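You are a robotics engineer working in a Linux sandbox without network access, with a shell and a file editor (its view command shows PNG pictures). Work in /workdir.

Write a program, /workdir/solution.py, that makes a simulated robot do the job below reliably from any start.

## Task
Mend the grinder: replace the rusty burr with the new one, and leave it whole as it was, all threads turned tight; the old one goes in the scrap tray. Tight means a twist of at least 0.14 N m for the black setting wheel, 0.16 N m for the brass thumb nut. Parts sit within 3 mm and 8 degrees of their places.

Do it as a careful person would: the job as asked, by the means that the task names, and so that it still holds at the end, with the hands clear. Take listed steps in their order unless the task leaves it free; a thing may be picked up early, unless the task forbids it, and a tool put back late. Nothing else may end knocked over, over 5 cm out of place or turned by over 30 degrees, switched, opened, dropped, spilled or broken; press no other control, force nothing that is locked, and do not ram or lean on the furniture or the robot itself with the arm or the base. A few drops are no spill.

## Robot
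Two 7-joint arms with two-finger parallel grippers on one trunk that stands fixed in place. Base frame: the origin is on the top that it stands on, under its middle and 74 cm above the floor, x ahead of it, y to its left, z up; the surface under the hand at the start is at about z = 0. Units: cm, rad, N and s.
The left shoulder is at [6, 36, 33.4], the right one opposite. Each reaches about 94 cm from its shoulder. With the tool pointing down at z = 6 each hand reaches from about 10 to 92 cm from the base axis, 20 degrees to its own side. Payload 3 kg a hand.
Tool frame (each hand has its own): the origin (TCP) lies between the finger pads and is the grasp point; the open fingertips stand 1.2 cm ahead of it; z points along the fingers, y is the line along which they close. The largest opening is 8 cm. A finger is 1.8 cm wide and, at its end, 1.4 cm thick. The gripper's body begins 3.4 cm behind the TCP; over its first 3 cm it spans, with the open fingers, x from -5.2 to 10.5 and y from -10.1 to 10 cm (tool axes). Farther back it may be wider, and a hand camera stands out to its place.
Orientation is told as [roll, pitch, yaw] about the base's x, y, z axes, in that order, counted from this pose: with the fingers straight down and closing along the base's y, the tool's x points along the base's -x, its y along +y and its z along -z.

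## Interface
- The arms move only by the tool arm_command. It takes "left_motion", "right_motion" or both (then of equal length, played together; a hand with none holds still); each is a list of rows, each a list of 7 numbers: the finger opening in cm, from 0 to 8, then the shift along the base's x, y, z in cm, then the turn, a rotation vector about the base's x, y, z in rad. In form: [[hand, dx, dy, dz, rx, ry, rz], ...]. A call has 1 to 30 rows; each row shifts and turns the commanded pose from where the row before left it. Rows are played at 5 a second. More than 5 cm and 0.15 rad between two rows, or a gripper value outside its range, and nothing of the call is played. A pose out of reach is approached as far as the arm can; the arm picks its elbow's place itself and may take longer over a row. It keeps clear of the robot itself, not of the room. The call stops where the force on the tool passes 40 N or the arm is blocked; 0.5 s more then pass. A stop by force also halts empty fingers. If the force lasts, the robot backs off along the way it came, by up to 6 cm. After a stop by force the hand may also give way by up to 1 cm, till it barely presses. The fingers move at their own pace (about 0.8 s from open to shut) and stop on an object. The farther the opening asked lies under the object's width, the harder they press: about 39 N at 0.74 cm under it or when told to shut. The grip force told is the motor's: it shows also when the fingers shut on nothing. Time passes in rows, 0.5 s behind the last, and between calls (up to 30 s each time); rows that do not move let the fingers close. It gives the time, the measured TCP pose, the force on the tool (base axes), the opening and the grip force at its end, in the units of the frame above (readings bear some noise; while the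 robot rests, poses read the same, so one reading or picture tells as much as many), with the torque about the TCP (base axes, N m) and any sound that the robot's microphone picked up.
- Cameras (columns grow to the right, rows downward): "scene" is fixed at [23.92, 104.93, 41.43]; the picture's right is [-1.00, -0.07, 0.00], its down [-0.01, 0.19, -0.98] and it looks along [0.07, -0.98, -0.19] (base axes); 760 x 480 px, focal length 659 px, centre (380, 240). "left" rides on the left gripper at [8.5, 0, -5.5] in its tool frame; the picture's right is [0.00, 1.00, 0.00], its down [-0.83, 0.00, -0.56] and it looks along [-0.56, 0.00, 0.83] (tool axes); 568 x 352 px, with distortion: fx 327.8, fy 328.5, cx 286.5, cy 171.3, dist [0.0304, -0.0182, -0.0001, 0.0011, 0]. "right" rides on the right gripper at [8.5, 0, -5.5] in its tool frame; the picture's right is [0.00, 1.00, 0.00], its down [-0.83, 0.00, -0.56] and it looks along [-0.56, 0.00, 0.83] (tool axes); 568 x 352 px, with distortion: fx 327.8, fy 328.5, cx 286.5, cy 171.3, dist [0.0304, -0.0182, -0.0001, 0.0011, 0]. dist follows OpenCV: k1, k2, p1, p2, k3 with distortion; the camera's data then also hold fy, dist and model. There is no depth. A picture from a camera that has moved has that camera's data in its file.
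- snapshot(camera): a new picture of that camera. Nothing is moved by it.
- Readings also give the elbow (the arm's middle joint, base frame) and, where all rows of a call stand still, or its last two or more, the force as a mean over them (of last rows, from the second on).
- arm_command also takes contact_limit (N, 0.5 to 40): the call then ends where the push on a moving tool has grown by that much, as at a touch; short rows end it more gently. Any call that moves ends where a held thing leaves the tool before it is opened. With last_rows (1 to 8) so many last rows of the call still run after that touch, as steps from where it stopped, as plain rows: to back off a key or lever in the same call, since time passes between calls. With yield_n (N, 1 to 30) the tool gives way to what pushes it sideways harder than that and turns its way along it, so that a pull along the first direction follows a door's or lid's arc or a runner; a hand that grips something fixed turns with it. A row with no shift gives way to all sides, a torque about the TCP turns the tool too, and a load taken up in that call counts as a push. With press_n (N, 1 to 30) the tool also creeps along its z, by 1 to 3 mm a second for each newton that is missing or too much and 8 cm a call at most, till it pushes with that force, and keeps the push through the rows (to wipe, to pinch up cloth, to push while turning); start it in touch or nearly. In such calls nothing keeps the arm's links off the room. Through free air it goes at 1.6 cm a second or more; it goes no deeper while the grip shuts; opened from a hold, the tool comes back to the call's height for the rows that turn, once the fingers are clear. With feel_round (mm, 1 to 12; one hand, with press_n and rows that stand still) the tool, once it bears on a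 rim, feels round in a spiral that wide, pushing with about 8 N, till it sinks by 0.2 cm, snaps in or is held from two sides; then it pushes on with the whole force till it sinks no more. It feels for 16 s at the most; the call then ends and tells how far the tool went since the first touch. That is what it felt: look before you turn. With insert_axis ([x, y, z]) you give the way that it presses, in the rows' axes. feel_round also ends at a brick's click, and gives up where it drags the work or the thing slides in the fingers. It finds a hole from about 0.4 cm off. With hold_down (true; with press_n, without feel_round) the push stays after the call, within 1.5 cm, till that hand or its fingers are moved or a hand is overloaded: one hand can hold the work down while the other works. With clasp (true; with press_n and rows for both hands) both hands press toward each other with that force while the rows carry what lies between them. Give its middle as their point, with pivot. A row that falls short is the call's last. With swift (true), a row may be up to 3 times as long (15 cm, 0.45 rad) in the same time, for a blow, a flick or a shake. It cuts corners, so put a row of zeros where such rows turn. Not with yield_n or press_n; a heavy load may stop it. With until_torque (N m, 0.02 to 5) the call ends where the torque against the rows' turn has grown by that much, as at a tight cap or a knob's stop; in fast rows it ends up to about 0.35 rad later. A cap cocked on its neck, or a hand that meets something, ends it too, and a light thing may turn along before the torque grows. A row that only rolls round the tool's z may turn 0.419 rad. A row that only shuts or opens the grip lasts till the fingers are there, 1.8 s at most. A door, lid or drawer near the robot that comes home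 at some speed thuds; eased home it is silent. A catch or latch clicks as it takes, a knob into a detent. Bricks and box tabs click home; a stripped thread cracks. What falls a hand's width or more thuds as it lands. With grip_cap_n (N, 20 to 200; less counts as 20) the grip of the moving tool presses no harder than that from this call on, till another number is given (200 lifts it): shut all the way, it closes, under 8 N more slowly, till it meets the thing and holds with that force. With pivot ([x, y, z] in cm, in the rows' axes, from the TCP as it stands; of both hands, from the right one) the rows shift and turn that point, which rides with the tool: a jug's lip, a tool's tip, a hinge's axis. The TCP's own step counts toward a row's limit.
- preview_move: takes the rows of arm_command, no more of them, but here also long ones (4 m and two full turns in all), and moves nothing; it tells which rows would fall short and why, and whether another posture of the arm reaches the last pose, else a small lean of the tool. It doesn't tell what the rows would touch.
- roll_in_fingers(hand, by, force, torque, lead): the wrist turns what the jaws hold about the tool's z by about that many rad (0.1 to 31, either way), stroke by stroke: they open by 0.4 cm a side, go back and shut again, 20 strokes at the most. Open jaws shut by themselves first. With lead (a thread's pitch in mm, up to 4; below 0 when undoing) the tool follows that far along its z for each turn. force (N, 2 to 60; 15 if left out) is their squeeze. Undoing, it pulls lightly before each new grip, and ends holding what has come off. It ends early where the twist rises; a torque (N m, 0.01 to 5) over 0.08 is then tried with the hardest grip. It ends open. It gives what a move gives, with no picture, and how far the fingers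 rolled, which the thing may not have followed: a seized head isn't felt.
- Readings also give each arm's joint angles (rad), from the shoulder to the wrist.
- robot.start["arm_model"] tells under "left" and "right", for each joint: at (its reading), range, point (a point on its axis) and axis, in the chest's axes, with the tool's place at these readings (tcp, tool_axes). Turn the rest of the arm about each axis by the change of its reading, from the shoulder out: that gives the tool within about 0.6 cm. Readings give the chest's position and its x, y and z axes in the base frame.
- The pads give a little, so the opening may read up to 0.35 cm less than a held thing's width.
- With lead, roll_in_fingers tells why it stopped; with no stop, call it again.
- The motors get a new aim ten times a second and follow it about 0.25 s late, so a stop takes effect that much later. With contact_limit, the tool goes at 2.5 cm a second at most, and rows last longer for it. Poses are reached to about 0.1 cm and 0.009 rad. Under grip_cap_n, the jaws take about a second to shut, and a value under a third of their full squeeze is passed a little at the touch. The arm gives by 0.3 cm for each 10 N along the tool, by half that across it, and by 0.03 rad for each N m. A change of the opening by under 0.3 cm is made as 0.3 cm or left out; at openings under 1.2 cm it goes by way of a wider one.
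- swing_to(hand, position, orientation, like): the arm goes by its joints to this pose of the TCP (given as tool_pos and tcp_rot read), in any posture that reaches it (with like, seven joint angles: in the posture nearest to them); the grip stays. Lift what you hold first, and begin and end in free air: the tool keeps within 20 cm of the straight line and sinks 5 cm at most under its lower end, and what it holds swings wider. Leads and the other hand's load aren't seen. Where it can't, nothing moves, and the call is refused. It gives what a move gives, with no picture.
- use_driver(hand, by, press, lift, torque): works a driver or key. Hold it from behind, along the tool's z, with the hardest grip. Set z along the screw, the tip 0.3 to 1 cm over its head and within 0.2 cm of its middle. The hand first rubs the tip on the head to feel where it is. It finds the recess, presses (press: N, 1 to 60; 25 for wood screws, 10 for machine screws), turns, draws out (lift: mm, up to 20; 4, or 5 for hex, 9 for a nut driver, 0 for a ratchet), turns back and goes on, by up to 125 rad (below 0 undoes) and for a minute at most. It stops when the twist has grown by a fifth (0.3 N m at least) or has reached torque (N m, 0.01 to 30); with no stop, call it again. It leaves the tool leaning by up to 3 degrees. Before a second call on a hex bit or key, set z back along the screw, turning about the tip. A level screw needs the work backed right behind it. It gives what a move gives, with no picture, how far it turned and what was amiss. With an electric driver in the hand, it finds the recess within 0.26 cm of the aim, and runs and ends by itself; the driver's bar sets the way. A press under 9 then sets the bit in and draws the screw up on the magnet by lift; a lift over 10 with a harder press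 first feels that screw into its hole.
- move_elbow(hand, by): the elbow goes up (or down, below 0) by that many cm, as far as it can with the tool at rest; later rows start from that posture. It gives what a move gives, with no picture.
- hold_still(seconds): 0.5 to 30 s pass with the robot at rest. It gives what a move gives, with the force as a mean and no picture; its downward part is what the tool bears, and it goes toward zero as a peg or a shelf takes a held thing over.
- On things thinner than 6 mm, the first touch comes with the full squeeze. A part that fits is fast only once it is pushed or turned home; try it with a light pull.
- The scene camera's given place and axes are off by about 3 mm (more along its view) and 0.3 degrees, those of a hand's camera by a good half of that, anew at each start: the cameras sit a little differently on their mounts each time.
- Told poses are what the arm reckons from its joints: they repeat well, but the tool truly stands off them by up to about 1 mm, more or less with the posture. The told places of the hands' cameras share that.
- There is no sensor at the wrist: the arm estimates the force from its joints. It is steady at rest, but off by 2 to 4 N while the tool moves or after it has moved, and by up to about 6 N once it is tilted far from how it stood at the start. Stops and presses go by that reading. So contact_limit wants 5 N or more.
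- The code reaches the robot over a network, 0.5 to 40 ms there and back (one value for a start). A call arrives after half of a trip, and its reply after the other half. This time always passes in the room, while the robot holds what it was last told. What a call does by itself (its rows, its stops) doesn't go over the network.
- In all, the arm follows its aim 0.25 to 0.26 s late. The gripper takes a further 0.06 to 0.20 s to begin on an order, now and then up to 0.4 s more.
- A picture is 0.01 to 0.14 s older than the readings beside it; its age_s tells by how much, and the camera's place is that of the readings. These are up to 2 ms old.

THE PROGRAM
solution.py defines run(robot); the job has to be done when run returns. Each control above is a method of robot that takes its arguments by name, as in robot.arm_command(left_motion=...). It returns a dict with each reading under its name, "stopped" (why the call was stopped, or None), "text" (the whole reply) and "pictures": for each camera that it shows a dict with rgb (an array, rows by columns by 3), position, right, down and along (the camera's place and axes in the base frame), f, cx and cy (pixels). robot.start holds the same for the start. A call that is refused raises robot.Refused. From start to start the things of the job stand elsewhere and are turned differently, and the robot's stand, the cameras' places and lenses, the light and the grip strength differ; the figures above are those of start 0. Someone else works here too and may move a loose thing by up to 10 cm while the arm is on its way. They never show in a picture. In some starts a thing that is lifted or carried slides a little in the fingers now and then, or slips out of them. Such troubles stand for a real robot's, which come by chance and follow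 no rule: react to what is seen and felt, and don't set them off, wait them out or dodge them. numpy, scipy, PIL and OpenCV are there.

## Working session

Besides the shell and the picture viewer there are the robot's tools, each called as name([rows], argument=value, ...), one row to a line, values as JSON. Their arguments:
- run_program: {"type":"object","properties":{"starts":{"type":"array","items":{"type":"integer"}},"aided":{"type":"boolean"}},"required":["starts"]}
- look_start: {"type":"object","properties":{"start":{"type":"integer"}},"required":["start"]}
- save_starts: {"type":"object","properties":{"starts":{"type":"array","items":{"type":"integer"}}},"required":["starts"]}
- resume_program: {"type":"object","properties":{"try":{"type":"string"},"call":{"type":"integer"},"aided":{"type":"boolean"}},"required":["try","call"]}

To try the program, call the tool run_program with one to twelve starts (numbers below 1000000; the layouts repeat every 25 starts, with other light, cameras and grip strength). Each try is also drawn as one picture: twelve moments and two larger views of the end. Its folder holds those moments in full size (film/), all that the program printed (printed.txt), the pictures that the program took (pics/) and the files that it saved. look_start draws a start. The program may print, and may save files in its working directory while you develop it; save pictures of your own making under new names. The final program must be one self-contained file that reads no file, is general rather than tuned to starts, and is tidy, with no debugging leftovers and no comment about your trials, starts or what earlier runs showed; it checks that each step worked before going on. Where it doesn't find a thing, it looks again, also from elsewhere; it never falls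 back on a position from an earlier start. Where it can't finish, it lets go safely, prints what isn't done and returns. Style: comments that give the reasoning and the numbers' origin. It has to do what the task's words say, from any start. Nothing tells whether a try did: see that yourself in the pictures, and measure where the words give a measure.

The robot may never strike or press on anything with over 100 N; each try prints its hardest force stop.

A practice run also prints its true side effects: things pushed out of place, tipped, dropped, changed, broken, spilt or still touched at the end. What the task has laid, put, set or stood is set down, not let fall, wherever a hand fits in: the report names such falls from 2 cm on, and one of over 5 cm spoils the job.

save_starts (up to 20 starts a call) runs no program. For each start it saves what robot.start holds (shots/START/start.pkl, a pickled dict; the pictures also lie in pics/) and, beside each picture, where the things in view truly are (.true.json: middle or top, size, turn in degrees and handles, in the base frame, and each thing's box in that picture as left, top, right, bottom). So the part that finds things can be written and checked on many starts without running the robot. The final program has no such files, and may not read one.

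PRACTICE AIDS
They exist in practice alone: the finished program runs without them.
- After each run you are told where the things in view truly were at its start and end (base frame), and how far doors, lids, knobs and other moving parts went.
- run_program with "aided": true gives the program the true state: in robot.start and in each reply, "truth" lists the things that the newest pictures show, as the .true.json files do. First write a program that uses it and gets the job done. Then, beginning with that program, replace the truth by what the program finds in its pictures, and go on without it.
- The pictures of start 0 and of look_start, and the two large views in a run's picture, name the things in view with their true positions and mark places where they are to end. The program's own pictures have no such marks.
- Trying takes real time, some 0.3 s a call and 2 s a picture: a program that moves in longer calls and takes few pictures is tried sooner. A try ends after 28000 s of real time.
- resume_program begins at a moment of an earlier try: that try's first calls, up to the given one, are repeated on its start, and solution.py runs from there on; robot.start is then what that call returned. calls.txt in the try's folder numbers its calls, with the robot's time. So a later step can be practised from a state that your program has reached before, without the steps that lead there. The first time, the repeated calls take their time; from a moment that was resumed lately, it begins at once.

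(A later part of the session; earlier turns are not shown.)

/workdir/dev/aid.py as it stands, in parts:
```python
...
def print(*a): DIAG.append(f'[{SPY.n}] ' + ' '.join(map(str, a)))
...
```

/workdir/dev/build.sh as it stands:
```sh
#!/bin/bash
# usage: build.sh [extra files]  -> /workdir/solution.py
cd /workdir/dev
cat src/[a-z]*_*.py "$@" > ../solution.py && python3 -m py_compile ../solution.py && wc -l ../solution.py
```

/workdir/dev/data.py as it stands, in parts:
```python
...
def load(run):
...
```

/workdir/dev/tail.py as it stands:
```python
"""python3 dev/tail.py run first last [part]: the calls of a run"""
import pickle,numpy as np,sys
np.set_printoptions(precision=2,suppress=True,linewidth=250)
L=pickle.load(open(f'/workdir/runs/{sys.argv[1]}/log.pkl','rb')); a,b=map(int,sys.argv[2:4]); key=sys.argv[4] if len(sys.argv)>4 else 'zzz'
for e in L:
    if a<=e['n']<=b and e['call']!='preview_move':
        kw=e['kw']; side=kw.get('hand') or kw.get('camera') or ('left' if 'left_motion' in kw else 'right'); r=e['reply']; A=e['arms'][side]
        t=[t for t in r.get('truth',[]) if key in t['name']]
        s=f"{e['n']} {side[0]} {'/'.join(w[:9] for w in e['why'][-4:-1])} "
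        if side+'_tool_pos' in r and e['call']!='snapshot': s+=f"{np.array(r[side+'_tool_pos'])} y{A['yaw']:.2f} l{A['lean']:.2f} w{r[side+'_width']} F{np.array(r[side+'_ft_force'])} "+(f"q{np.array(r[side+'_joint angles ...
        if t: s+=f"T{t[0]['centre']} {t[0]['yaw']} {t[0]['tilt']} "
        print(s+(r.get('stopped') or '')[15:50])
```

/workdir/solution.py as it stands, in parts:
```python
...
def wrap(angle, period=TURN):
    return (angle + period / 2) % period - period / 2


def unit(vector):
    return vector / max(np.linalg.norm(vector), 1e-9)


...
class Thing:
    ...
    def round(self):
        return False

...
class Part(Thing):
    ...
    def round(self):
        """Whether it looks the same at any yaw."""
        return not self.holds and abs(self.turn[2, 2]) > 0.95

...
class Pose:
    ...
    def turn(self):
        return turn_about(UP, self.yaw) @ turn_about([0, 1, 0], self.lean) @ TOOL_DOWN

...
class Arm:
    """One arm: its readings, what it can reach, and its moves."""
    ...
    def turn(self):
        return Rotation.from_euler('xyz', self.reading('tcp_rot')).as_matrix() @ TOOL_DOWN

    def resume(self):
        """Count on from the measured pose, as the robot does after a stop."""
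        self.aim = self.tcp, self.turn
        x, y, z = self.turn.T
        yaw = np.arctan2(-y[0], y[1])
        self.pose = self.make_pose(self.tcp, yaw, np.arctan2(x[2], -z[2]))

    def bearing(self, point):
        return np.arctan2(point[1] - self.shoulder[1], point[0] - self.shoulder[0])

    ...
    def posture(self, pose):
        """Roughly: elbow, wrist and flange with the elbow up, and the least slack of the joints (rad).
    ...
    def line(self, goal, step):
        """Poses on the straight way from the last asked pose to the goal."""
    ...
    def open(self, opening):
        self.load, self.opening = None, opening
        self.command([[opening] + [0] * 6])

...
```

```bash
cd /workdir; dev/build.sh aid.py; cat > dev/t_q5.py <<'E'
import sys, pickle, glob, numpy as np, importlib.util
spec = importlib.util.spec_from_file_location('sol', '/workdir/solution.py'); S = importlib.util.module_from_spec(spec); sys.modules['sol']=S; spec.loader.exec_module(S)
class R: start=pickle.load(open('/workdir/shots/0/start.pkl','rb'))
arms={h:S.Arm(R,h) for h in ('left','right')}
rows=[]
for f in sorted(glob.glob('/workdir/runs/02[5-9]_*/log.pkl')+glob.glob('/workdir/runs/0[3-9]*/log.pkl')):
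    try: L=pickle.load(open(f,'rb'))
    except Exception as e: print(f,e); continue
    for e in L:
        if e['call']!='arm_command' or 'arms' not in e: continue
        h='left' if 'left_motion' in e['kw'] else 'right'; r=e['reply']; a=arms[h]; a.reply=r; a.resume()
        p=a.pose; (el,wr,fl),slack=a.posture(p)
        fore=S.unit(wr-el); z=p.turn[:,2]
        side=S.unit(np.cross(S.UP,fore)); down=np.cross(side,fore); down*=-np.sign(down[2])
        b=z-(z@fore)*fore
        rows.append((f.split('/')[-2],e['n'],h,e['why'][-3],b@down,(b@side)*a.outward,z@fore,slack,np.linalg.norm(el-r[h+'_elbow']),el[2]-r[h+'_elbow'][2],p.lean,S.wrap(p.yaw-a.bearing(p.tcp))*a.outward,*r[h+'_joint angles'],*p.tcp))
pickle.dump(rows,open('/tmp/q5.pkl','wb')); print(len(rows))
E
python3 dev/t_q5.py; python3 - <<'E'
import pickle,numpy as np
from PIL import Image, ImageDraw
rows=pickle.load(open('/tmp/q5.pkl','rb'))
im=Image.new('RGB',(1500,750),'white'); d=ImageDraw.Draw(im)
for k in range(2):
    ox=375+750*k
    d.line([(ox-350,375),(ox+350,375)],fill='grey'); d.line([(ox,25),(ox,725)],fill='grey')
    for rr in (0.25,0.5,1.0,1.5): d.ellipse([ox-rr*220,375-rr*220,ox+rr*220,375+rr*220],outline='lightgrey')
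for r in sorted(rows,key=lambda r:r[8]):
    bd,bs,c=r[4:7]; ang=np.arccos(np.clip(c,-1,1)); n=max(np.hypot(bd,bs),1e-6); x,y=bs/n*ang,bd/n*ang
    dev=r[8]; col='green' if dev<9 else 'orange' if dev<18 else 'red'
    d.ellipse([375+x*220-2,375+y*220-2,375+x*220+2,375+y*220+2],fill=col)
    q5=abs(r[16]); col='green' if q5<1 else 'blue' if q5<1.8 else 'orange' if q5<2.4 else 'red'
    d.ellipse([1125+x*220-2,375+y*220-2,1125+x*220+2,375+y*220+2],fill=col)
im.save('/workdir/v/m1.png')
big=[r for r in rows if r[8]>16 and r[-1]<30]
print(len(big))
last=None
for r in big:
    if last and last[0]==r[0] and r[1]-last[1]<6: last=r; continue
    last=r; print(r[0],r[1],r[2][0],r[3][:10],'dev %.0f dz %.0f lean %.2f relyaw %.2f'%r[8:12],np.round(r[12:19],2),np.round(r[19:]))
E
```

```text
1892 ../solution.py
13498
288
025_start32 125 r unscrew dev 27 dz 13 lean 0.00 relyaw 3.00 [ 0.04  0.99  1.38  2.2  -1.17  1.1  -2.55] [17. 16. 14.]
025_start32 294 r travel dev 16 dz 5 lean 0.00 relyaw -1.64 [-0.05  0.62  1.23  2.06 -0.72  0.99 -1.16] [33. 15. 21.]
025_start37 157 r unscrew dev 17 dz 5 lean 0.00 relyaw 2.99 [ 0.07  0.59  1.25  2.34 -0.84  0.79 -2.72] [17. 13. 15.]
025_start40 116 l travel dev 16 dz 5 lean 0.01 relyaw 3.00 [ 0.1   0.61  1.25  2.09 -0.72  0.97 -2.8 ] [ 23. -18.  21.]
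025_start40 299 l travel dev 16 dz 6 lean -0.01 relyaw -1.97 [ 0.22  0.84  1.12  1.69 -0.82  1.16 -1.51] [ 36. -23.  21.]
025_start40 437 l twist dev 17 dz 5 lean -0.00 relyaw 2.99 [ 0.16  0.66  1.18  2.09 -0.79  0.93 -2.77] [ 23. -18.  17.]
026_start27 291 l travel dev 16 dz 4 lean 0.78 relyaw 2.99 [-0.16  0.46  1.28  2.53 -2.86  0.26 -0.85] [18. -8. 14.]
026_start27 422 l screw_down dev 23 dz 8 lean -0.01 relyaw 1.72 [-0.64 -0.76  1.74  2.38  1.01  0.93  1.03] [29. -6. 15.]
026_start27 444 l screw_down dev 23 dz 8 lean -0.00 relyaw 1.73 [-0.65 -0.76  1.75  2.38  1.02  0.92  1.03] [29. -6. 14.]
026_start27 457 l screw_down dev 23 dz 8 lean -0.00 relyaw 1.72 [-0.65 -0.75  1.76  2.39  1.02  0.9   1.03] [29. -6. 14.]
027_start50 421 r screw_down dev 16 dz 5 lean 0.01 relyaw 2.99 [ 0.25  0.72  1.07  1.92 -0.78  0.97 -2.81] [28. 21. 17.]
027_start52 209 l travel dev 17 dz 4 lean 0.78 relyaw 2.98 [-0.2   0.48  1.3   2.54 -2.85  0.26 -0.88] [18. -8. 14.]
027_start52 310 l screw_down dev 22 dz 8 lean 0.00 relyaw 1.72 [-0.65 -0.73  1.75  2.38  1.    0.9   1.04] [29. -6. 15.]
027_start52 332 l screw_down dev 21 dz 7 lean 0.00 relyaw 1.72 [-0.67 -0.71  1.77  2.39  0.98  0.88  1.05] [29. -6. 14.]
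027_start52 345 l screw_down dev 22 dz 7 lean -0.00 relyaw 1.72 [-0.66 -0.71  1.78  2.39  0.99  0.87  1.04] [29. -6. 14.]
027_start52 429 l screw_down dev 16 dz 4 lean 0.00 relyaw 1.72 [-0.61 -0.52  1.71  2.41  0.75  0.8   1.19] [29. -6. 17.]
027_start52 441 l screw_down dev 20 dz 6 lean 0.00 relyaw 1.71 [-0.6  -0.65  1.68  2.39  0.89  0.89  1.1 ] [29. -6. 17.]
027_start52 466 l screw_down dev 20 dz 6 lean 0.00 relyaw 1.72 [-0.61 -0.65  1.7   2.39  0.89  0.89  1.1 ] [29. -6. 17.]
027_start55 128 r unscrew dev 28 dz 13 lean 0.01 relyaw 3.00 [ 0.11  0.98  1.4   2.24 -1.17  1.09 -2.54] [12. 16. 15.]
027_start55 221 r travel dev 18 dz 10 lean 0.87 relyaw 2.65 [ 0.58  1.15  0.7   1.26 -2.88 -0.28 -1.23] [31. 32.  9.]
027_start55 237 r travel dev 18 dz 6 lean 1.02 relyaw -2.79 [ 0.28  0.93  0.96  2.02 -2.52  0.88 -1.02] [33. 26. 10.]
027_start55 320 r screw_down dev 17 dz 5 lean 0.00 relyaw 2.99 [ 0.23  0.61  1.22  2.28 -0.83  0.82 -2.73] [12. 15. 15.]
027_start55 342 r screw_down dev 17 dz 5 lean 0.00 relyaw 2.98 [ 0.24  0.61  1.21  2.28 -0.83  0.81 -2.74] [12. 15. 14.]
027_start55 355 r screw_down dev 17 dz 5 lean -0.00 relyaw 2.99 [ 0.26  0.6   1.19  2.28 -0.81  0.8  -2.74] [12. 16. 14.]
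027_start57 130 r unscrew dev 25 dz 11 lean 0.01 relyaw 3.00 [ 0.05  0.91  1.35  2.22 -1.11  1.03 -2.57] [17. 16. 14.]
027_start60 129 r unscrew dev 21 dz 8 lean 0.00 relyaw 3.00 [ 0.19  0.86  1.2   2.02 -0.99  1.01 -2.67] [22. 20. 14.]
027_start60 330 r screw_down dev 21 dz 8 lean 0.00 relyaw 2.99 [ 0.19  0.84  1.2   2.03 -0.96  1.   -2.69] [22. 20. 15.]
027_start60 352 r screw_down dev 20 dz 7 lean 0.01 relyaw 2.99 [ 0.21  0.8   1.16  2.04 -0.94  0.96 -2.7 ] [22. 20. 14.]
027_start60 365 r screw_down dev 19 dz 7 lean 0.00 relyaw 2.99 [ 0.23  0.78  1.13  2.03 -0.9   0.95 -2.72] [22. 20. 14.]
027_start63 130 r unscrew dev 24 dz 10 lean 0.00 relyaw 3.00 [ 0.14  0.87  1.34  2.22 -1.08  1.01 -2.58] [13. 16. 15.]
027_start63 343 r screw_down dev 16 dz 4 lean 0.00 relyaw 3.00 [ 0.26  0.6   1.17  2.26 -0.8   0.8  -2.74] [13. 16. 15.]
027_start63 353 r screw_down dev 16 dz 4 lean 0.00 relyaw 3.00 [ 0.27  0.59  1.16  2.26 -0.79  0.79 -2.74] [13. 16. 14.]
027_start63 366 r screw_down dev 16 dz 4 lean 0.00 relyaw 2.99 [ 0.28  0.58  1.15  2.26 -0.79  0.79 -2.75] [13. 16. 14.]
028_start32 172 r travel dev 18 dz 5 lean 0.60 relyaw -0.85 [-0.07 -0.6   1.36  2.29  0.11  1.38 -0.99] [19.  3. 29.]
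028_start44 107 r travel dev 43 dz 28 lean 1.08 relyaw 2.75 [-0.9   1.33  1.23  2.76 -2.84  0.3  -1.97] [21.  0. 17.]
028_start44 120 r travel dev 53 dz 38 lean 1.08 relyaw 2.76 [-0.99  1.65  0.92  2.71 -2.79  0.38 -2.46] [21.  1. 11.]
028_start44 160 r travel dev 25 dz 9 lean 0.59 relyaw -2.21 [ 0.31 -0.89  1.13  2.78  0.49  0.57 -2.41] [21.  2. 29.]
028_start44 187 r travel dev 24 dz 9 lean -0.55 relyaw -1.44 [-0.36  0.76  1.13  2.66 -0.49  0.35 -1.44] [21.  2.  8.]
028_start44 210 r travel dev 21 dz 6 lean -0.40 relyaw -1.49 [-0.45  0.62  1.28  2.68 -0.53  0.43 -1.34] [22.  1. 10.]
028_start44 293 r travel dev 38 dz 22 lean 0.90 relyaw 2.41 [-0.7   1.18  1.    2.47 -2.32  0.02 -2.57] [30. -0. 10.]
028_start49 65 l travel dev 44 dz 28 lean 1.09 relyaw 2.57 [-0.59  1.39  1.12  2.47 -2.81  0.11 -2.1 ] [21. -6. 13.]
028_start52 213 l travel dev 16 dz 4 lean 0.79 relyaw 2.99 [-0.19  0.47  1.3   2.54 -2.86  0.26 -0.86] [18. -8. 14.]
028_start52 316 l screw_down dev 22 dz 8 lean 0.00 relyaw 1.72 [-0.65 -0.72  1.75  2.39  0.99  0.89  1.05] [29. -6. 15.]
028_start52 338 l screw_down dev 25 dz 10 lean 0.00 relyaw 1.72 [-0.64 -0.84  1.73  2.37  1.09  0.98  0.99] [29. -6. 14.]
028_start52 351 l screw_down dev 25 dz 10 lean -0.00 relyaw 1.72 [-0.64 -0.84  1.73  2.38  1.09  0.97  0.99] [29. -6. 14.]
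028_start52 469 l screw_down dev 19 dz 6 lean -0.01 relyaw 1.73 [-0.61 -0.6   1.7   2.4   0.84  0.85  1.14] [29. -6. 17.]
028_start55 129 r unscrew dev 27 dz 12 lean 0.01 relyaw 2.99 [ 0.12  0.97  1.39  2.24 -1.17  1.08 -2.55] [12. 16. 14.]
028_start55 214 r travel dev 17 dz 10 lean 0.87 relyaw 2.64 [ 0.59  1.14  0.65  1.28 -2.71 -0.28 -1.37] [31. 32.  9.]
028_start55 313 r screw_down dev 16 dz 4 lean 0.00 relyaw 2.99 [ 0.26  0.57  1.19  2.28 -0.78  0.79 -2.76] [12. 16. 15.]
028_start60 131 r unscrew dev 21 dz 8 lean 0.01 relyaw 2.99 [ 0.19  0.85  1.19  2.02 -0.98  0.99 -2.68] [22. 20. 14.]
```

View /workdir/v/m1.png

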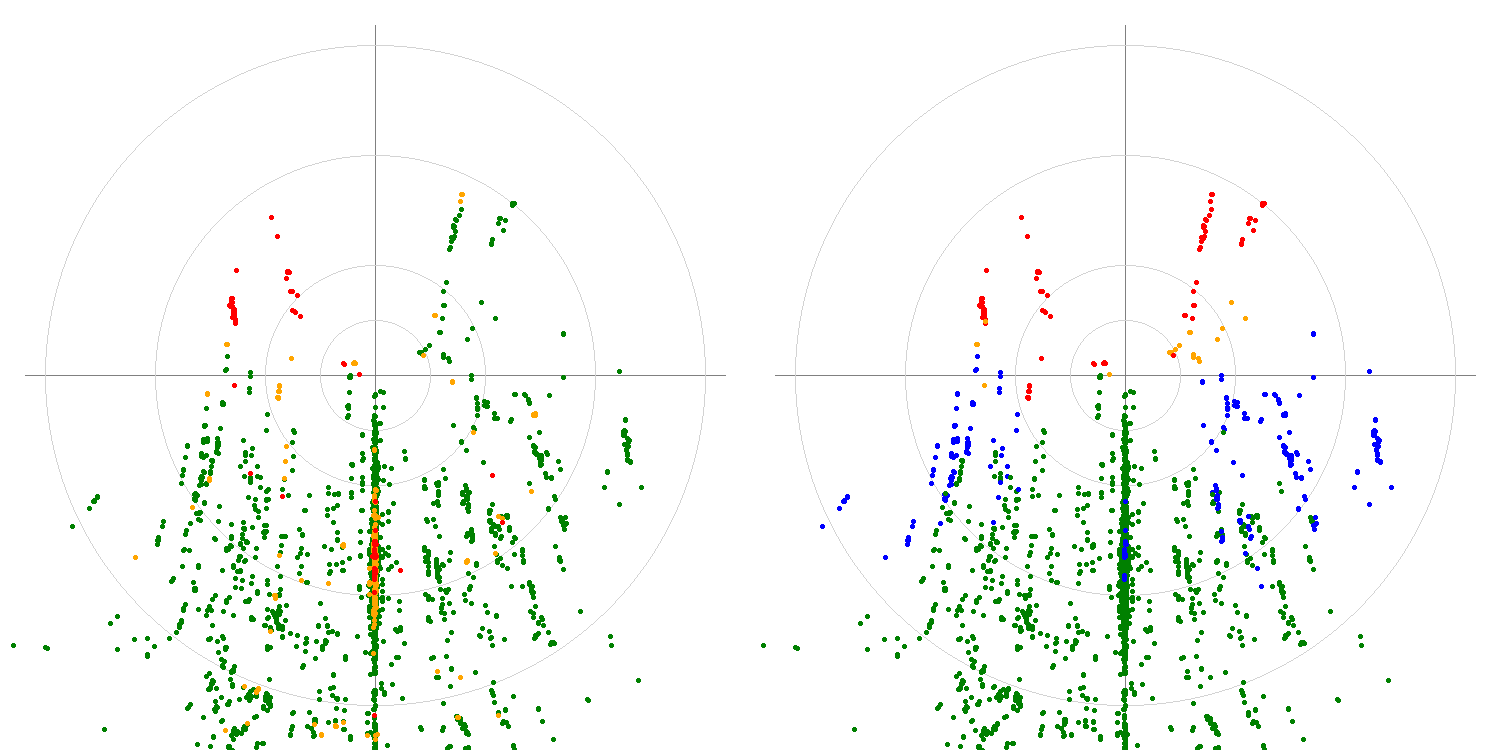

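```bash
cd /workdir; cat > dev/t_q5.py <<'E'
import sys, pickle, glob, numpy as np, importlib.util
spec = importlib.util.spec_from_file_location('sol', '/workdir/solution.py'); S = importlib.util.module_from_spec(spec); sys.modules['sol']=S; spec.loader.exec_module(S)
class R: start=pickle.load(open('/workdir/shots/0/start.pkl','rb'))
arms={h:S.Arm(R,h) for h in ('left','right')}
rows=[]
for f in sorted(glob.glob('/workdir/runs/02[5-9]_*/log.pkl')+glob.glob('/workdir/runs/0[3-9]*/log.pkl')):
    try: L=pickle.load(open(f,'rb'))
    except Exception as e: print(f,e); continue
    for e in L:
        if e['call']!='arm_command' or 'arms' not in e: continue
        h='left' if 'left_motion' in e['kw'] else 'right'; r=e['reply']; a=arms[h]; a.reply=r; a.resume()
        p=a.pose; p.yaw=e['arms'][h]['yaw']+S.wrap(p.yaw-e['arms'][h]['yaw'])
        (el,wr,fl),slack=a.posture(p); x,_,z=p.turn.T
        beside=S.unit(fl-wr)
        roll=-a.outward*np.arctan2(np.cross(beside,-x)@z,-beside@x); nom=a.outward*(p.yaw-a.bearing(fl)); d=S.wrap(roll-nom)
        rows.append((f.split('/')[-2],e['n'],h,e['why'][-3],e['tag'],d,nom+d,slack,np.linalg.norm(el-r[h+'_elbow']),el[2]-r[h+'_elbow'][2],p.lean,nom,*r[h+'_joint angles'],*p.tcp))
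last=None
for r in rows:
    if (abs(r[5])>1.1 or abs(r[6]+0.785)>2.8 or abs(r[16])>2.0):
        if last and last[0]==r[0] and r[1]-last[1]<5 and abs(r[5]-last[5])<.4 and abs(r[6]-last[6])<.3: last=r; continue
        last=r; print(r[0][:3]+r[0][-3:],r[1],r[2][0],r[4][-14:],'d %.2f roll %.2f slack %.2f dev %.0f dz %.0f lean %.2f nom %.2f'%r[5:12],np.round(r[16:19],2),np.round(r[19:]))
E
python3 dev/t_q5.py | head -70
```

```text
026t27 290 l n the new burr d 0.92 roll -1.75 slack 0.19 dev 5 dz 1 lean 0.82 nom -2.67 [-2.14  0.11 -0.66] [ 33. -16.  19.]
026t27 291 l n the new burr d -2.67 roll -6.03 slack 0.16 dev 16 dz 4 lean 0.78 nom -3.36 [-2.86  0.26 -0.85] [18. -8. 14.]
026t27 293 l n the new burr d -1.79 roll -5.78 slack 0.24 dev 35 dz 17 lean 0.77 nom -3.98 [-2.86  0.21 -1.86] [14.  4.  9.]
026t27 312 l n the new burr d -1.99 roll -5.49 slack 0.21 dev 28 dz 10 lean 0.65 nom -3.50 [-2.35  0.32 -1.75] [20. -2. 13.]
027t52 208 l n the new burr d 0.96 roll -1.72 slack 0.18 dev 2 dz 0 lean 0.82 nom -2.68 [-2.11  0.19 -0.77] [ 33. -16.  19.]
027t52 209 l n the new burr d -2.64 roll -6.02 slack 0.16 dev 17 dz 4 lean 0.78 nom -3.38 [-2.85  0.26 -0.88] [18. -8. 14.]
027t52 211 l n the new burr d -1.76 roll -5.77 slack 0.21 dev 35 dz 17 lean 0.77 nom -4.00 [-2.86  0.21 -1.87] [14.  5.  8.]
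027t52 223 l n the new burr d -2.52 roll -6.03 slack 0.19 dev 35 dz 17 lean 0.70 nom -3.51 [-2.44  0.49 -1.92] [17. -0. 12.]
027t55 221 r n the new burr d -0.80 roll -4.57 slack 0.33 dev 18 dz 10 lean 0.87 nom -3.77 [-2.88 -0.28 -1.23] [31. 32.  9.]
027t55 237 r n the new burr d 1.68 roll -1.00 slack 0.17 dev 18 dz 6 lean 1.02 nom -2.67 [-2.52  0.88 -1.02] [33. 26. 10.]
028t40 110 l  the thumb nut d 2.05 roll -0.55 slack 0.24 dev 0 dz 0 lean 1.08 nom -2.60 [-2.55  0.69 -0.27] [26. -6. 17.]
028t40 120 l  the thumb nut d 1.54 roll -1.05 slack 0.19 dev 1 dz -0 lean 1.08 nom -2.60 [-2.28  0.42 -0.68] [26. -6. 29.]
028t40 146 l  the thumb nut d 2.04 roll -0.57 slack 0.22 dev 0 dz 0 lean 1.05 nom -2.60 [-2.54  0.65 -0.3 ] [26. -7. 17.]
028t40 156 l  the thumb nut d 1.45 roll -1.16 slack 0.19 dev 4 dz 0 lean 1.05 nom -2.61 [-2.33  0.27 -0.52] [26. -7. 29.]
028t43 201 l lip the hopper d 1.42 roll -0.93 slack 0.34 dev 0 dz -0 lean 1.15 nom -2.35 [-2.22  0.69 -0.51] [29.  1. 24.]
028t43 202 l lip the hopper d 1.92 roll -0.44 slack 0.61 dev 0 dz -0 lean 1.15 nom -2.36 [-2.43  1.07 -0.12] [29.  1.  9.]
028t43 212 l lip the hopper d 1.12 roll -1.23 slack 0.26 dev 0 dz 0 lean 1.15 nom -2.36 [-2.1   0.56 -0.7 ] [29.  1. 29.]
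028t43 228 l lip the hopper d 1.71 roll -0.74 slack 0.21 dev 0 dz 0 lean 0.74 nom -2.44 [-2.33  0.47 -0.38] [28.  1.  9.]
028t43 240 l lip the hopper d 1.29 roll -0.81 slack 0.44 dev 0 dz 0 lean 0.83 nom -2.10 [-2.09  0.68 -0.33] [25.  3.  9.]
028t44 107 r  the thumb nut d -1.91 roll -5.74 slack 0.31 dev 43 dz 28 lean 1.08 nom -3.83 [-2.84  0.3  -1.97] [21.  0. 17.]
028t44 120 r  the thumb nut d -2.04 roll -5.86 slack 0.44 dev 53 dz 38 lean 1.08 nom -3.82 [-2.79  0.38 -2.46] [21.  1. 11.]
028t44 125 r  the thumb nut d 2.20 roll -0.39 slack 0.37 dev 4 dz 0 lean 1.08 nom -2.59 [-2.65  0.95 -0.25] [25.  2. 11.]
028t44 135 r  the thumb nut d 1.67 roll -0.92 slack 0.20 dev 10 dz 2 lean 1.08 nom -2.60 [-2.61  0.17 -0.09] [25.  2. 29.]
028t44 228 r  the thumb nut d 1.88 roll -0.50 slack 0.51 dev 3 dz -0 lean 1.08 nom -2.38 [-2.43  0.91 -0.09] [30.  1.  8.]
028t44 237 r  the thumb nut d 1.00 roll -1.38 slack 0.34 dev 3 dz 0 lean 1.08 nom -2.38 [-2.03  0.58 -0.84] [30.  1. 29.]
028t44 293 r  the thumb nut d -1.21 roll -5.41 slack 0.53 dev 38 dz 22 lean 0.90 nom -4.21 [-2.32  0.02 -2.57] [30. -0. 10.]
028t44 342 r  the thumb nut d -0.65 roll -4.85 slack 0.62 dev 24 dz 9 lean 0.89 nom -4.20 [-2.35 -0.3  -2.06] [26.  3. 23.]
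028t44 351 r  the thumb nut d 1.05 roll -1.25 slack 0.27 dev 4 dz 0 lean 0.60 nom -2.30 [-2.05  0.26 -0.48] [22.  0. 10.]
028t49 65 l p the new burr d -1.56 roll -5.60 slack 0.54 dev 44 dz 28 lean 1.09 nom -4.04 [-2.81  0.11 -2.1 ] [21. -6. 13.]
028t52 212 l n the new burr d 0.96 roll -1.71 slack 0.19 dev 3 dz 0 lean 0.82 nom -2.67 [-2.12  0.18 -0.74] [ 33. -16.  19.]
028t52 213 l n the new burr d -2.67 roll -6.04 slack 0.16 dev 16 dz 4 lean 0.79 nom -3.37 [-2.86  0.26 -0.86] [18. -8. 14.]
028t52 215 l n the new burr d -1.77 roll -5.77 slack 0.21 dev 35 dz 17 lean 0.77 nom -4.00 [-2.86  0.2  -1.87] [14.  4.  9.]
028t52 228 l n the new burr d -2.53 roll -6.03 slack 0.19 dev 37 dz 19 lean 0.70 nom -3.50 [-2.42  0.55 -1.99] [17. -0. 12.]
028t55 214 r n the new burr d -0.80 roll -4.56 slack 0.34 dev 17 dz 10 lean 0.87 nom -3.77 [-2.71 -0.28 -1.37] [31. 32.  9.]
028t55 230 r n the new burr d 1.68 roll -0.99 slack 0.17 dev 15 dz 5 lean 1.02 nom -2.67 [-2.5   0.83 -0.95] [33. 26. 10.]
```

```bash
cd /workdir; cat runs/028_start60/diag.txt | cut -c1-160 | tail -12; python3 dev/tail.py 028_start60 150 175 hopper | cut -c1-200; python3 - <<'E'
import pickle,numpy as np,glob
np.set_printoptions(precision=2,suppress=True,linewidth=250)
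for f in sorted(glob.glob('/workdir/runs/02[678]_*/log.pkl')):
    L=pickle.load(open(f,'rb')); out=[]
    for e in L:
        if e['call']=='arm_command' and 'draw_off' in e['why'] and e['reply']['stopped']:
            h='left' if 'left_motion' in e['kw'] else 'right'
            out.append((e['n'],e['tag'][-8:],round(e['reply'][h+'_tool_pos'][2],2)))
    if out: print(f.split('/')[-2],out)
E
```

```text
[34] find the things ok t=54 call 34 r
[91] take off the thumb nut ok t=146 call 91 r
[114] take off the crank ok t=170 call 114 r
[164] take off the setting wheel ok t=252 call 164 r
[205] STOPPED take off the hopper: the hopper sticks on the shaft
150 r take/unscrew/grip [22.5  20.09 14.84] y-0.43 l0.00 w3.13 F[1.  4.  0.8] T[22.4, 20.1, 10.0] -57.0 0 
151 r take/unscrew/roll [22.47 20.02 14.84] y4.57 l0.00 w3.13 F[ 2.  -1.1  0. ] T[22.4, 20.1, 10.0] -57.0 0 
152 r shift/move/play [22.45 20.   15.13] y4.57 l0.00 w3.13 F[-0.4 -0.3 -0.6] T[22.4, 20.1, 10.0] -57.0 0 
153 r draw_off/move/play [22.41 19.95 19.29] y4.57 l0.00 w3.13 F[ 0.  -0.7 -1.5] T[22.4, 20.1, 10.0] -57.0 0 
154 r set_down/travel_to/travel [22.4  19.99 19.26] y4.57 l0.00 w3.13 F[-0.8 -1.6 -0.8] T[22.4, 20.1, 10.0] -57.0 0 
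156 r travel_to/travel/play [38.52 13.3  19.23] y0.40 l0.00 w3.13 F[-3.3 -0.8  0.3] T[22.4, 20.1, 10.0] -57.0 0 
157 r travel_to/travel/play [38.99 12.97 19.26] y0.26 l0.00 w3.13 F[-1.8 -0.7 -0.4] T[22.4, 20.1, 10.0] -57.0 0 
158 r travel_to/travel/play [39.01 13.01  6.41] y0.26 l0.00 w3.13 F[-1.4 -0.2  0.8] T[22.4, 20.1, 10.0] -57.0 0 
160 r set_down/move/play [38.96 12.93  2.88] y0.26 l0.00 w3.13 F[-0.5 -1.9  0.1] T[22.4, 20.1, 10.0] -57.0 0 
161 r set_down/move/play [39.   13.03  1.29] y0.26 l0.00 w3.13 F[0.9 1.6 0.4] T[22.4, 20.1, 10.0] -57.0 0 10 (right hand): the force on the t
162 r set_down/release/open [39.   13.03  1.29] y0.27 l0.00 w4.12 F[0.6 0.9 0.1] T[22.4, 20.1, 10.0] -57.0 0 
163 r shift/move/play [38.9  12.91  7.22] y0.27 l0.00 w4.12 F[-1.2 -0.2  0.4] T[22.4, 20.1, 10.0] -57.0 0 
164 r bring/set_down/see T[22.4, 20.1, 10.0] -57.0 0 
165 r take/reach_for/open [38.92 12.92  7.33] y0.27 l0.00 w7.72 F[ 0.5 -1.8 -0.5] T[22.4, 20.1, 10.0] -57.0 0 
167 r travel_to/travel/play [38.99 12.94 20.8 ] y0.27 l0.00 w7.72 F[-0.9  0.1  0.8] T[22.4, 20.1, 10.0] -57.0 0 
168 r travel_to/travel/play [22.37 19.95 20.83] y0.23 l0.00 w7.72 F[ 1.7 -1.1  0.1] T[22.4, 20.1, 10.0] -57.0 0 
170 r take/reach_for/see T[22.4, 20.1, 10.0] -57.0 0 
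171 r reach_for/move/play [22.39 19.95 20.83] y0.22 l0.00 w7.72 F[ 1.8 -0.7 -0.6] T[22.4, 20.1, 10.0] -57.0 0 
172 r reach_for/move/play [22.35 19.94 13.64] y0.22 l0.00 w7.72 F[-0.1 -1.8  0.6] T[22.4, 20.1, 10.0] -57.0 0 
173 r take/reach_for/see T[22.4, 20.1, 10.0] -57.0 0 
174 r settle/move/play [22.35 19.94 13.65] y0.22 l0.00 w7.72 F[ 0.  -1.7  0.5] T[22.4, 20.1, 10.0] -57.0 0 
175 r shift/move/play [22.46 19.94 13.54] y0.22 l0.00 w7.72 F[-0.4 -1.5  1.1] T[22.4, 20.1, 10.0] -57.0 0 
026_start31 [(209, 'the tray', 13.92)]
027_start59 [(174, 'e hopper', 14.94)]
028_start60 [(178, 'e hopper', 14.98), (180, 'e hopper', 15.0), (182, 'e hopper', 14.98), (184, 'e hopper', 15.02), (188, 'e hopper', 15.05), (190, 'e hopper', 15.06), (192, 'e hopper', 15.08)]
```

```bash
cd /workdir; python3 dev/tail.py 028_start60 175 196 hopper | cut -c1-200; python3 dev/tail.py 027_start59 170 178 hopper | cut -c1-200;  python3 dev/tail.py 026_start31 205 214 rusty | cut -c1-200; python3 - <<'E'
import pickle,numpy as np,glob
np.set_printoptions(precision=2,suppress=True,linewidth=250)
F=pickle.load(open('/workdir/runs/028_start60/fits.pkl','rb'))
for f in F:
    if f[2]=='grinder': print(f[0],f[1],round(f[3],2),f[5])
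E
```

```text
175 r shift/move/play [22.46 19.94 13.54] y0.22 l0.00 w7.72 F[-0.4 -1.5  1.1] T[22.4, 20.1, 10.0] -57.0 0 
176 r shift/move/play [22.42 20.06 13.67] y0.22 l0.00 w7.72 F[-0.2 -1.6 -0.6] T[22.4, 20.1, 10.0] -57.0 0 
177 r bring/take/grip [22.42 20.06 13.67] y0.22 l0.00 w5.83 F[-0.1 -1.2 -0.4] T[22.4, 20.0, 10.0] -57.0 0 
178 r draw_off/move/play [22.42 20.   14.98] y0.22 l0.00 w5.83 F[-2.1 -0.4 -5.5] T[22.4, 20.0, 11.4] -57.0 0 5 (right hand): the force on the to
179 r shift/move/play [22.42 20.02 14.76] y0.23 l0.00 w5.83 F[-0.1 -0.2 -3.3] T[22.4, 20.0, 11.1] -57.0 0 
180 r draw_off/move/play [22.41 20.   15.  ] y0.22 l0.00 w5.83 F[ 0.4  0.9 -2.6] T[22.4, 20.0, 11.4] -57.0 0 2 (right hand): the force on the to
181 r shift/move/play [22.41 20.01 14.76] y0.23 l0.00 w5.83 F[ 0.1 -1.6 -1.2] T[22.4, 20.0, 11.1] -57.0 0 
182 r draw_off/move/play [22.41 20.   14.98] y0.22 l0.00 w5.83 F[ 1.3 -0.5 -2.9] T[22.4, 20.0, 11.4] -57.0 1 2 (right hand): the force on the to
183 r shift/move/play [22.41 20.01 14.77] y0.23 l0.00 w5.83 F[ 0.2  1.1 -3.2] T[22.4, 20.0, 11.1] -57.0 1 
184 r draw_off/move/play [22.41 20.01 15.02] y0.22 l0.00 w5.83 F[ 0.9  1.4 -4.5] T[22.3, 20.0, 11.4] -57.0 1 2 (right hand): the force on the to
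185 r shift/move/play [22.42 20.   14.78] y0.23 l0.00 w5.83 F[-1.3  0.2 -2.9] T[22.3, 20.0, 11.1] -57.0 1 
186 l let_go/withdraw/open [-36.77  78.09  47.98] y2.37 l0.00 w8.0 F[-1.3 -1.3  0.9] T[22.3, 20.0, 11.2] -57.0 1 
187 l withdraw/move/play [-36.77  78.09  47.98] y2.37 l0.00 w8.0 F[-1.4 -1.4  0.9] T[22.3, 20.0, 11.2] -57.0 1 
188 r draw_off/move/play [22.4  20.01 15.05] y0.23 l0.00 w5.83 F[-0.6  0.2 -3.2] T[22.3, 20.0, 11.4] -57.0 1 2 (right hand): the force on the to
189 r shift/move/play [22.44 20.01 14.87] y0.23 l0.00 w5.83 F[-1.5  1.1 -2.3] T[22.4, 20.0, 11.2] -57.0 1 
190 r draw_off/move/play [22.42 20.   15.06] y0.23 l0.00 w5.83 F[-1.7  0.3 -3.9] T[22.3, 20.0, 11.4] -57.0 1 2 (right hand): the force on the to
191 r shift/move/play [22.41 20.01 14.84] y0.23 l0.01 w5.83 F[-0.8 -0.5 -4.3] T[22.3, 20.0, 11.1] -57.0 1 
192 r draw_off/move/play [22.42 19.99 15.08] y0.23 l0.00 w5.83 F[-1.1  0.3 -4.7] T[22.3, 20.0, 11.4] -57.0 2 2 (right hand): the force on the to
193 r shift/move/play [22.38 20.02 14.83] y0.23 l0.00 w5.83 F[ 0.4  1.  -2.4] T[22.3, 20.0, 11.1] -57.0 2 
194 r draw_off/move/play [22.39 19.99 24.59] y0.23 l0.00 w5.83 F[ 0.6 -1.  -4.3] T[22.3, 20.0, 20.9] -57.0 2 
196 r travel_to/travel/play [16.05 11.   24.47] y0.26 l0.00 w5.83 F[-0.5  0.9 -2.5] T[16.0, 11.0, 20.8] -55.0 2 
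170 l settle/move/play [21.78 -8.71 13.6 ] y-1.78 l0.00 w7.71 F[-0.5 -1.1 -0.6] T[21.8, -8.7, 10.0] -82.0 0 
171 l shift/move/play [21.73 -8.66 13.59] y-1.78 l0.00 w7.71 F[-1.5 -1.5  0.8] T[21.8, -8.7, 10.0] -82.0 0 
172 l shift/move/play [21.73 -8.65 13.58] y-1.78 l0.00 w7.71 F[-1.7 -1.4  0.8] T[21.8, -8.7, 10.0] -82.0 0 
173 l bring/take/grip [21.76 -8.65 13.58] y-1.78 l0.00 w5.86 F[-1.5 -0.9  0.6] T[21.8, -8.7, 10.0] -82.0 0 
174 l draw_off/move/play [21.75 -8.62 14.94] y-1.78 l0.00 w5.82 F[-0.9  0.4 -7.7] T[21.7, -8.7, 11.4] -81.0 1 5 (left hand): the force on the too
175 l shift/move/play [21.75 -8.62 14.74] y-1.78 l0.00 w5.82 F[-0.8 -0.4 -5.5] T[21.7, -8.7, 11.1] -81.0 1 
176 l draw_off/move/play [21.72 -8.73 24.39] y-1.78 l0.00 w5.82 F[-1.   1.1 -7.5] T[21.7, -8.8, 20.8] -81.0 1 
178 l travel_to/travel/play [24.01  2.03 24.35] y-1.83 l0.00 w5.82 F[-2.1 -1.4 -2.6] T[24.0, 2.0, 20.8] -84.0 1 
205 l settle/move/play [22.31 -8.77  9.45] y0.16 l0.77 w5.03 F[-2.7 -1.3 -1.9] T[22.2, -8.8, 9.0] -36.0 0 
206 l shift/move/play [22.3  -8.68  9.43] y0.16 l0.77 w5.03 F[-2.4 -1.2 -2.5] T[22.2, -8.8, 9.0] -36.0 0 
207 l shift/move/play [22.32 -8.8   9.43] y0.16 l0.77 w5.03 F[-2.4 -0.9 -2.4] T[22.2, -8.8, 9.0] -36.0 0 
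208 l bring/take/grip [22.32 -8.8   9.42] y0.16 l0.77 w3.35 F[-2.4 -0.9 -1.8] T[22.2, -8.8, 9.0] -36.0 0 
209 l draw_off/move/play [22.29 -8.77 13.92] y0.16 l0.77 w0.78 F[-2.8 -1.2 -2.5] T[22.2, -8.8, 9.0] -36.0 0 10 (left hand): the held thing left
210 l recover/withdraw/open [22.29 -8.77 13.92] y0.16 l0.77 w3.98 F[-2.9 -1.5 -2.5] T[22.2, -8.8, 9.0] -36.0 0 
211 l withdraw/move/play [22.3  -8.69 20.83] y0.16 l0.77 w3.98 F[-2.1 -1.4 -3.4] T[22.2, -8.8, 9.0] -36.0 0 
212 l recover/search/is_on_sha T[22.2, -8.8, 9.0] -36.0 0 
214 l <genexpr>/travel/play [22.29 -8.73 28.82] y0.16 l0.77 w3.98 F[-2.5 -1.2 -1.4] T[22.2, -8.8, 9.0] -36.0 0 
34 calibrate 0.62 [22.44 20.04  0.  ]
34 calibrate 0.62 [22.44 20.04  0.  ]
40 see 0.62 [22.4  20.02  0.  ]
43 see 0.62 [22.37 20.04  0.  ]
97 see 0.6 [22.41 20.05  0.  ]
100 see 0.5 [22.47 20.    0.  ]
120 see 0.61 [22.41 20.03  0.  ]
123 see 0.57 [22.41 19.99  0.  ]
170 see 0.66 [22.43 20.    0.  ]
173 see 0.59 [22.42 19.99  0.  ]
```

```bash
cd /workdir; python3 - <<'E'
import pickle,numpy as np,glob
np.set_printoptions(precision=2,suppress=True,linewidth=250)
for f in sorted(glob.glob('/workdir/runs/02[678]_*/log.pkl')):
    L=pickle.load(open(f,'rb')); out=[]
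    for e in L:
        if e['call']=='arm_command' and 'push_home' in e['why']:
            h='left' if 'left_motion' in e['kw'] else 'right'; A=e['arms'][h]
            if not A['load']: continue
            z=(A['tcp']+A['turn']@A['in_hand'][0])[2]
            r=e['reply']; z+=r[h+'_tool_pos'][2]-A['tcp'][2]
            out.append(f"{A['load'][-5:]}{'*' if 'feel_round' in e['kw'] else ''}:{z:.2f}{'s' if r['stopped'] else ''}")
    if out: print(f.split('/')[-2][-10:],' '.join(out)[:220])
E
```

```text
26_start27  burr:7.94  burr:7.67s opper:7.47 opper:7.07s wheel:13.55s
26_start31  burr:8.05  burr:7.70s opper:7.52 opper:7.10s wheel:13.55s crank:15.11s crank*:14.36s b nut:16.08s
26_start36  burr:8.02  burr:7.73s opper:7.83 opper:7.10s wheel:13.57s crank:14.27s b nut:16.07s
26_start41  burr:14.81s  burr*:7.93  burr:7.81s opper:7.51 opper:7.09s wheel:13.56s crank:16.49s crank*:14.32s b nut:16.08s
27_start50  burr:8.06  burr:7.62s opper:7.53 opper:7.11s wheel:13.54s crank:14.31s b nut:16.07s
27_start51  burr:8.04  burr:7.67s opper:7.50 opper:7.09s wheel:13.56s crank:14.31s b nut:16.38s
27_start52  burr:7.95  burr:7.68s opper:7.41 opper:7.09s wheel:13.58s crank:16.51s crank*:14.31s b nut:16.08s
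27_start53  burr:10.07s  burr*:7.66s opper:7.51 opper:7.15s wheel:13.55s crank:14.29s b nut:16.05s
27_start55  burr:7.99  burr:7.71s opper:10.00s opper*:7.08s wheel:13.48s crank:16.51s crank*:14.33s b nut:16.05s
27_start57  burr:15.10s  burr*:7.61s opper:7.49 opper:7.12s wheel:15.34s wheel*:13.57s crank:14.33s b nut:16.12s
27_start58  burr:7.98  burr:7.72s opper:7.48 opper:7.09s wheel:13.56s crank:16.50s crank*:14.29s b nut:16.06s
27_start59  burr:7.96  burr:7.68s opper:7.54 opper:7.10s wheel:13.52s crank:14.31s b nut:16.07s
27_start60  burr:8.04  burr:7.61s opper:7.71 opper:7.09s wheel:13.57s crank:14.35s b nut:16.08s
27_start62  burr:14.09s  burr*:7.74s opper:7.47 opper:7.09s wheel:13.55s crank:14.31s b nut:16.06s
27_start63  burr:7.99  burr:7.62s opper:7.74 opper:7.12s wheel:13.55s crank:14.36s b nut:16.09s
28_start45 wheel:13.55s
28_start46 wheel:13.12 wheel:13.06 wheel:13.09 wheel:13.15 wheel:15.35s wheel*:12.98s wheel:13.12
28_start52  burr:8.04  burr:7.65s opper:7.67 opper:7.10s wheel:13.58s crank:16.54s crank*:14.31s b nut:16.09s
28_start55  burr:8.01  burr:7.81s opper:7.44 opper:7.12s wheel:15.33s wheel*:13.54s crank:14.32s b nut:16.08s
28_start59  burr:7.97  burr:7.76s opper:7.47 opper:7.12s wheel:13.69s crank:14.26s b nut:16.07s
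```

```bash
cd /workdir; cat runs/028_start40/diag.txt | cut -c1-170 | head -40; cat runs/028_start32/diag.txt | cut -c1-170 | head -40
```

```text
[35] find the things ok t=54 call 35 l
[92] take off the thumb nut ok t=145 call 92 l
[116] flip: the thumb nut needs a fresh look
   recognise 130 thumb nut q 0.80 views 2 at [25.9 -6.1  1.2] tilt 90 yaw 135; true [26.1, -6.2, 1.3] 90 -135.0
[130] flip 0 thumb nut true tilt 90 believed 90
[152] flip: the thumb nut needs a fresh look
   recognise 168 thumb nut q 0.88 views 2 at [25.6 -5.9  0.6] tilt 180 yaw -179; true [25.6, -5.9, 0.9] 180 -109.0
[168] flip 1 thumb nut true tilt 180 believed 180
[168] flip the thumb nut ok t=227 call 168 l
[178] Trying again: the fingers met something on their way to the thumb nut.
   recognise 193 thumb nut q 0.87 views 2 at [25.6 -5.9  0.6] tilt 180 yaw 180; true [25.6, -5.9, 0.9] 180 -109.0
[203] Trying again: the fingers met something on their way to the thumb nut.
   recognise 218 thumb nut q 0.87 views 2 at [25.6 -5.9  0.6] tilt 180 yaw -180; true [25.6, -5.9, 0.9] 180 -109.0
[241] Trying again: the thumb nut needs a fresh look.
   recognise 255 thumb nut q 0.85 views 2 at [19.3 16.8  1.2] tilt 90 yaw 75; true [19.2, 16.7, 1.3] 90 165.0
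[293] Trying again: the thumb nut needs a fresh look.
   recognise 307 thumb nut q 0.85 views 2 at [ 40.  -19.3   1. ] tilt 0 yaw 7; true [40.3, -19.2, 0.9] 0 151.0
[307] STANDS thumb nut true tilt 0
[307] stand up the thumb nut ok t=507 call 307 r
   recognise 353 thumb nut q 0.83 views 2 at [ 40.3 -19.3   1. ] tilt 0 yaw 4; true [40.3, -19.4, 0.9] 0 151.0
[353] tossed thumb nut true tilt 0 believed 0
[353] STANDS thumb nut true tilt 0
[353] toss the thumb nut ok t=599 call 353 l
   recognise 383 thumb nut q 0.85 views 2 at [ 40.3 -19.4   1. ] tilt 0 yaw 1; true [40.3, -19.4, 0.9] 0 153.0
[383] tossed thumb nut true tilt 0 believed 0
[383] STANDS thumb nut true tilt 0
[383] toss the thumb nut ok t=656 call 383 l
[383] DONE cpu 254
[34] find the things ok t=54 call 34 r
[90] take off the thumb nut ok t=146 call 90 r
[113] take off the crank ok t=175 call 113 r
   recognise 145 crank q 0.58 views 2 at [22.8 -4.8  1.5] tilt 105 yaw 49; true [22.1, -6.3, 1.1] 90 49.0
[145] tossed crank true tilt 90 believed 105
[167] Trying again: the crank needs a fresh look.
   recognise 183 crank q 0.85 views 2 at [20.4 -5.4  1.6] tilt 2 yaw -90; true [20.3, -4.1, 1.9] 2 -90.0
[183] STANDS crank true tilt 2
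[183] toss the crank ok t=287 call 183 r
   call 201 toss the crank heard thud
   recognise 216 crank q 0.57 views 2 at [15.  -8.7  1.3] tilt 77 yaw -121; true [15.5, -7.5, 1.3] 77 -120.0
   recognise 224 crank q 0.57 views 2 at [15.  -8.8  1.4] tilt 77 yaw -120; true [15.5, -7.5, 1.3] 77 -120.0
   recognise 248 crank q 0.56 views 2 at [45.7 11.1  1.4] tilt 77 yaw 91; true [15.5, -7.5, 1.3] 77 -120.0
   recognise 266 crank q 0.65 views 8 at [-18.7   6.5   1.5] tilt 77 yaw 172; true [15.5, -7.5, 1.3] 77 -120.0
[266] tossed crank true tilt 77 believed 77
[270] STOPPED toss the crank: no hand can get at the crank
```

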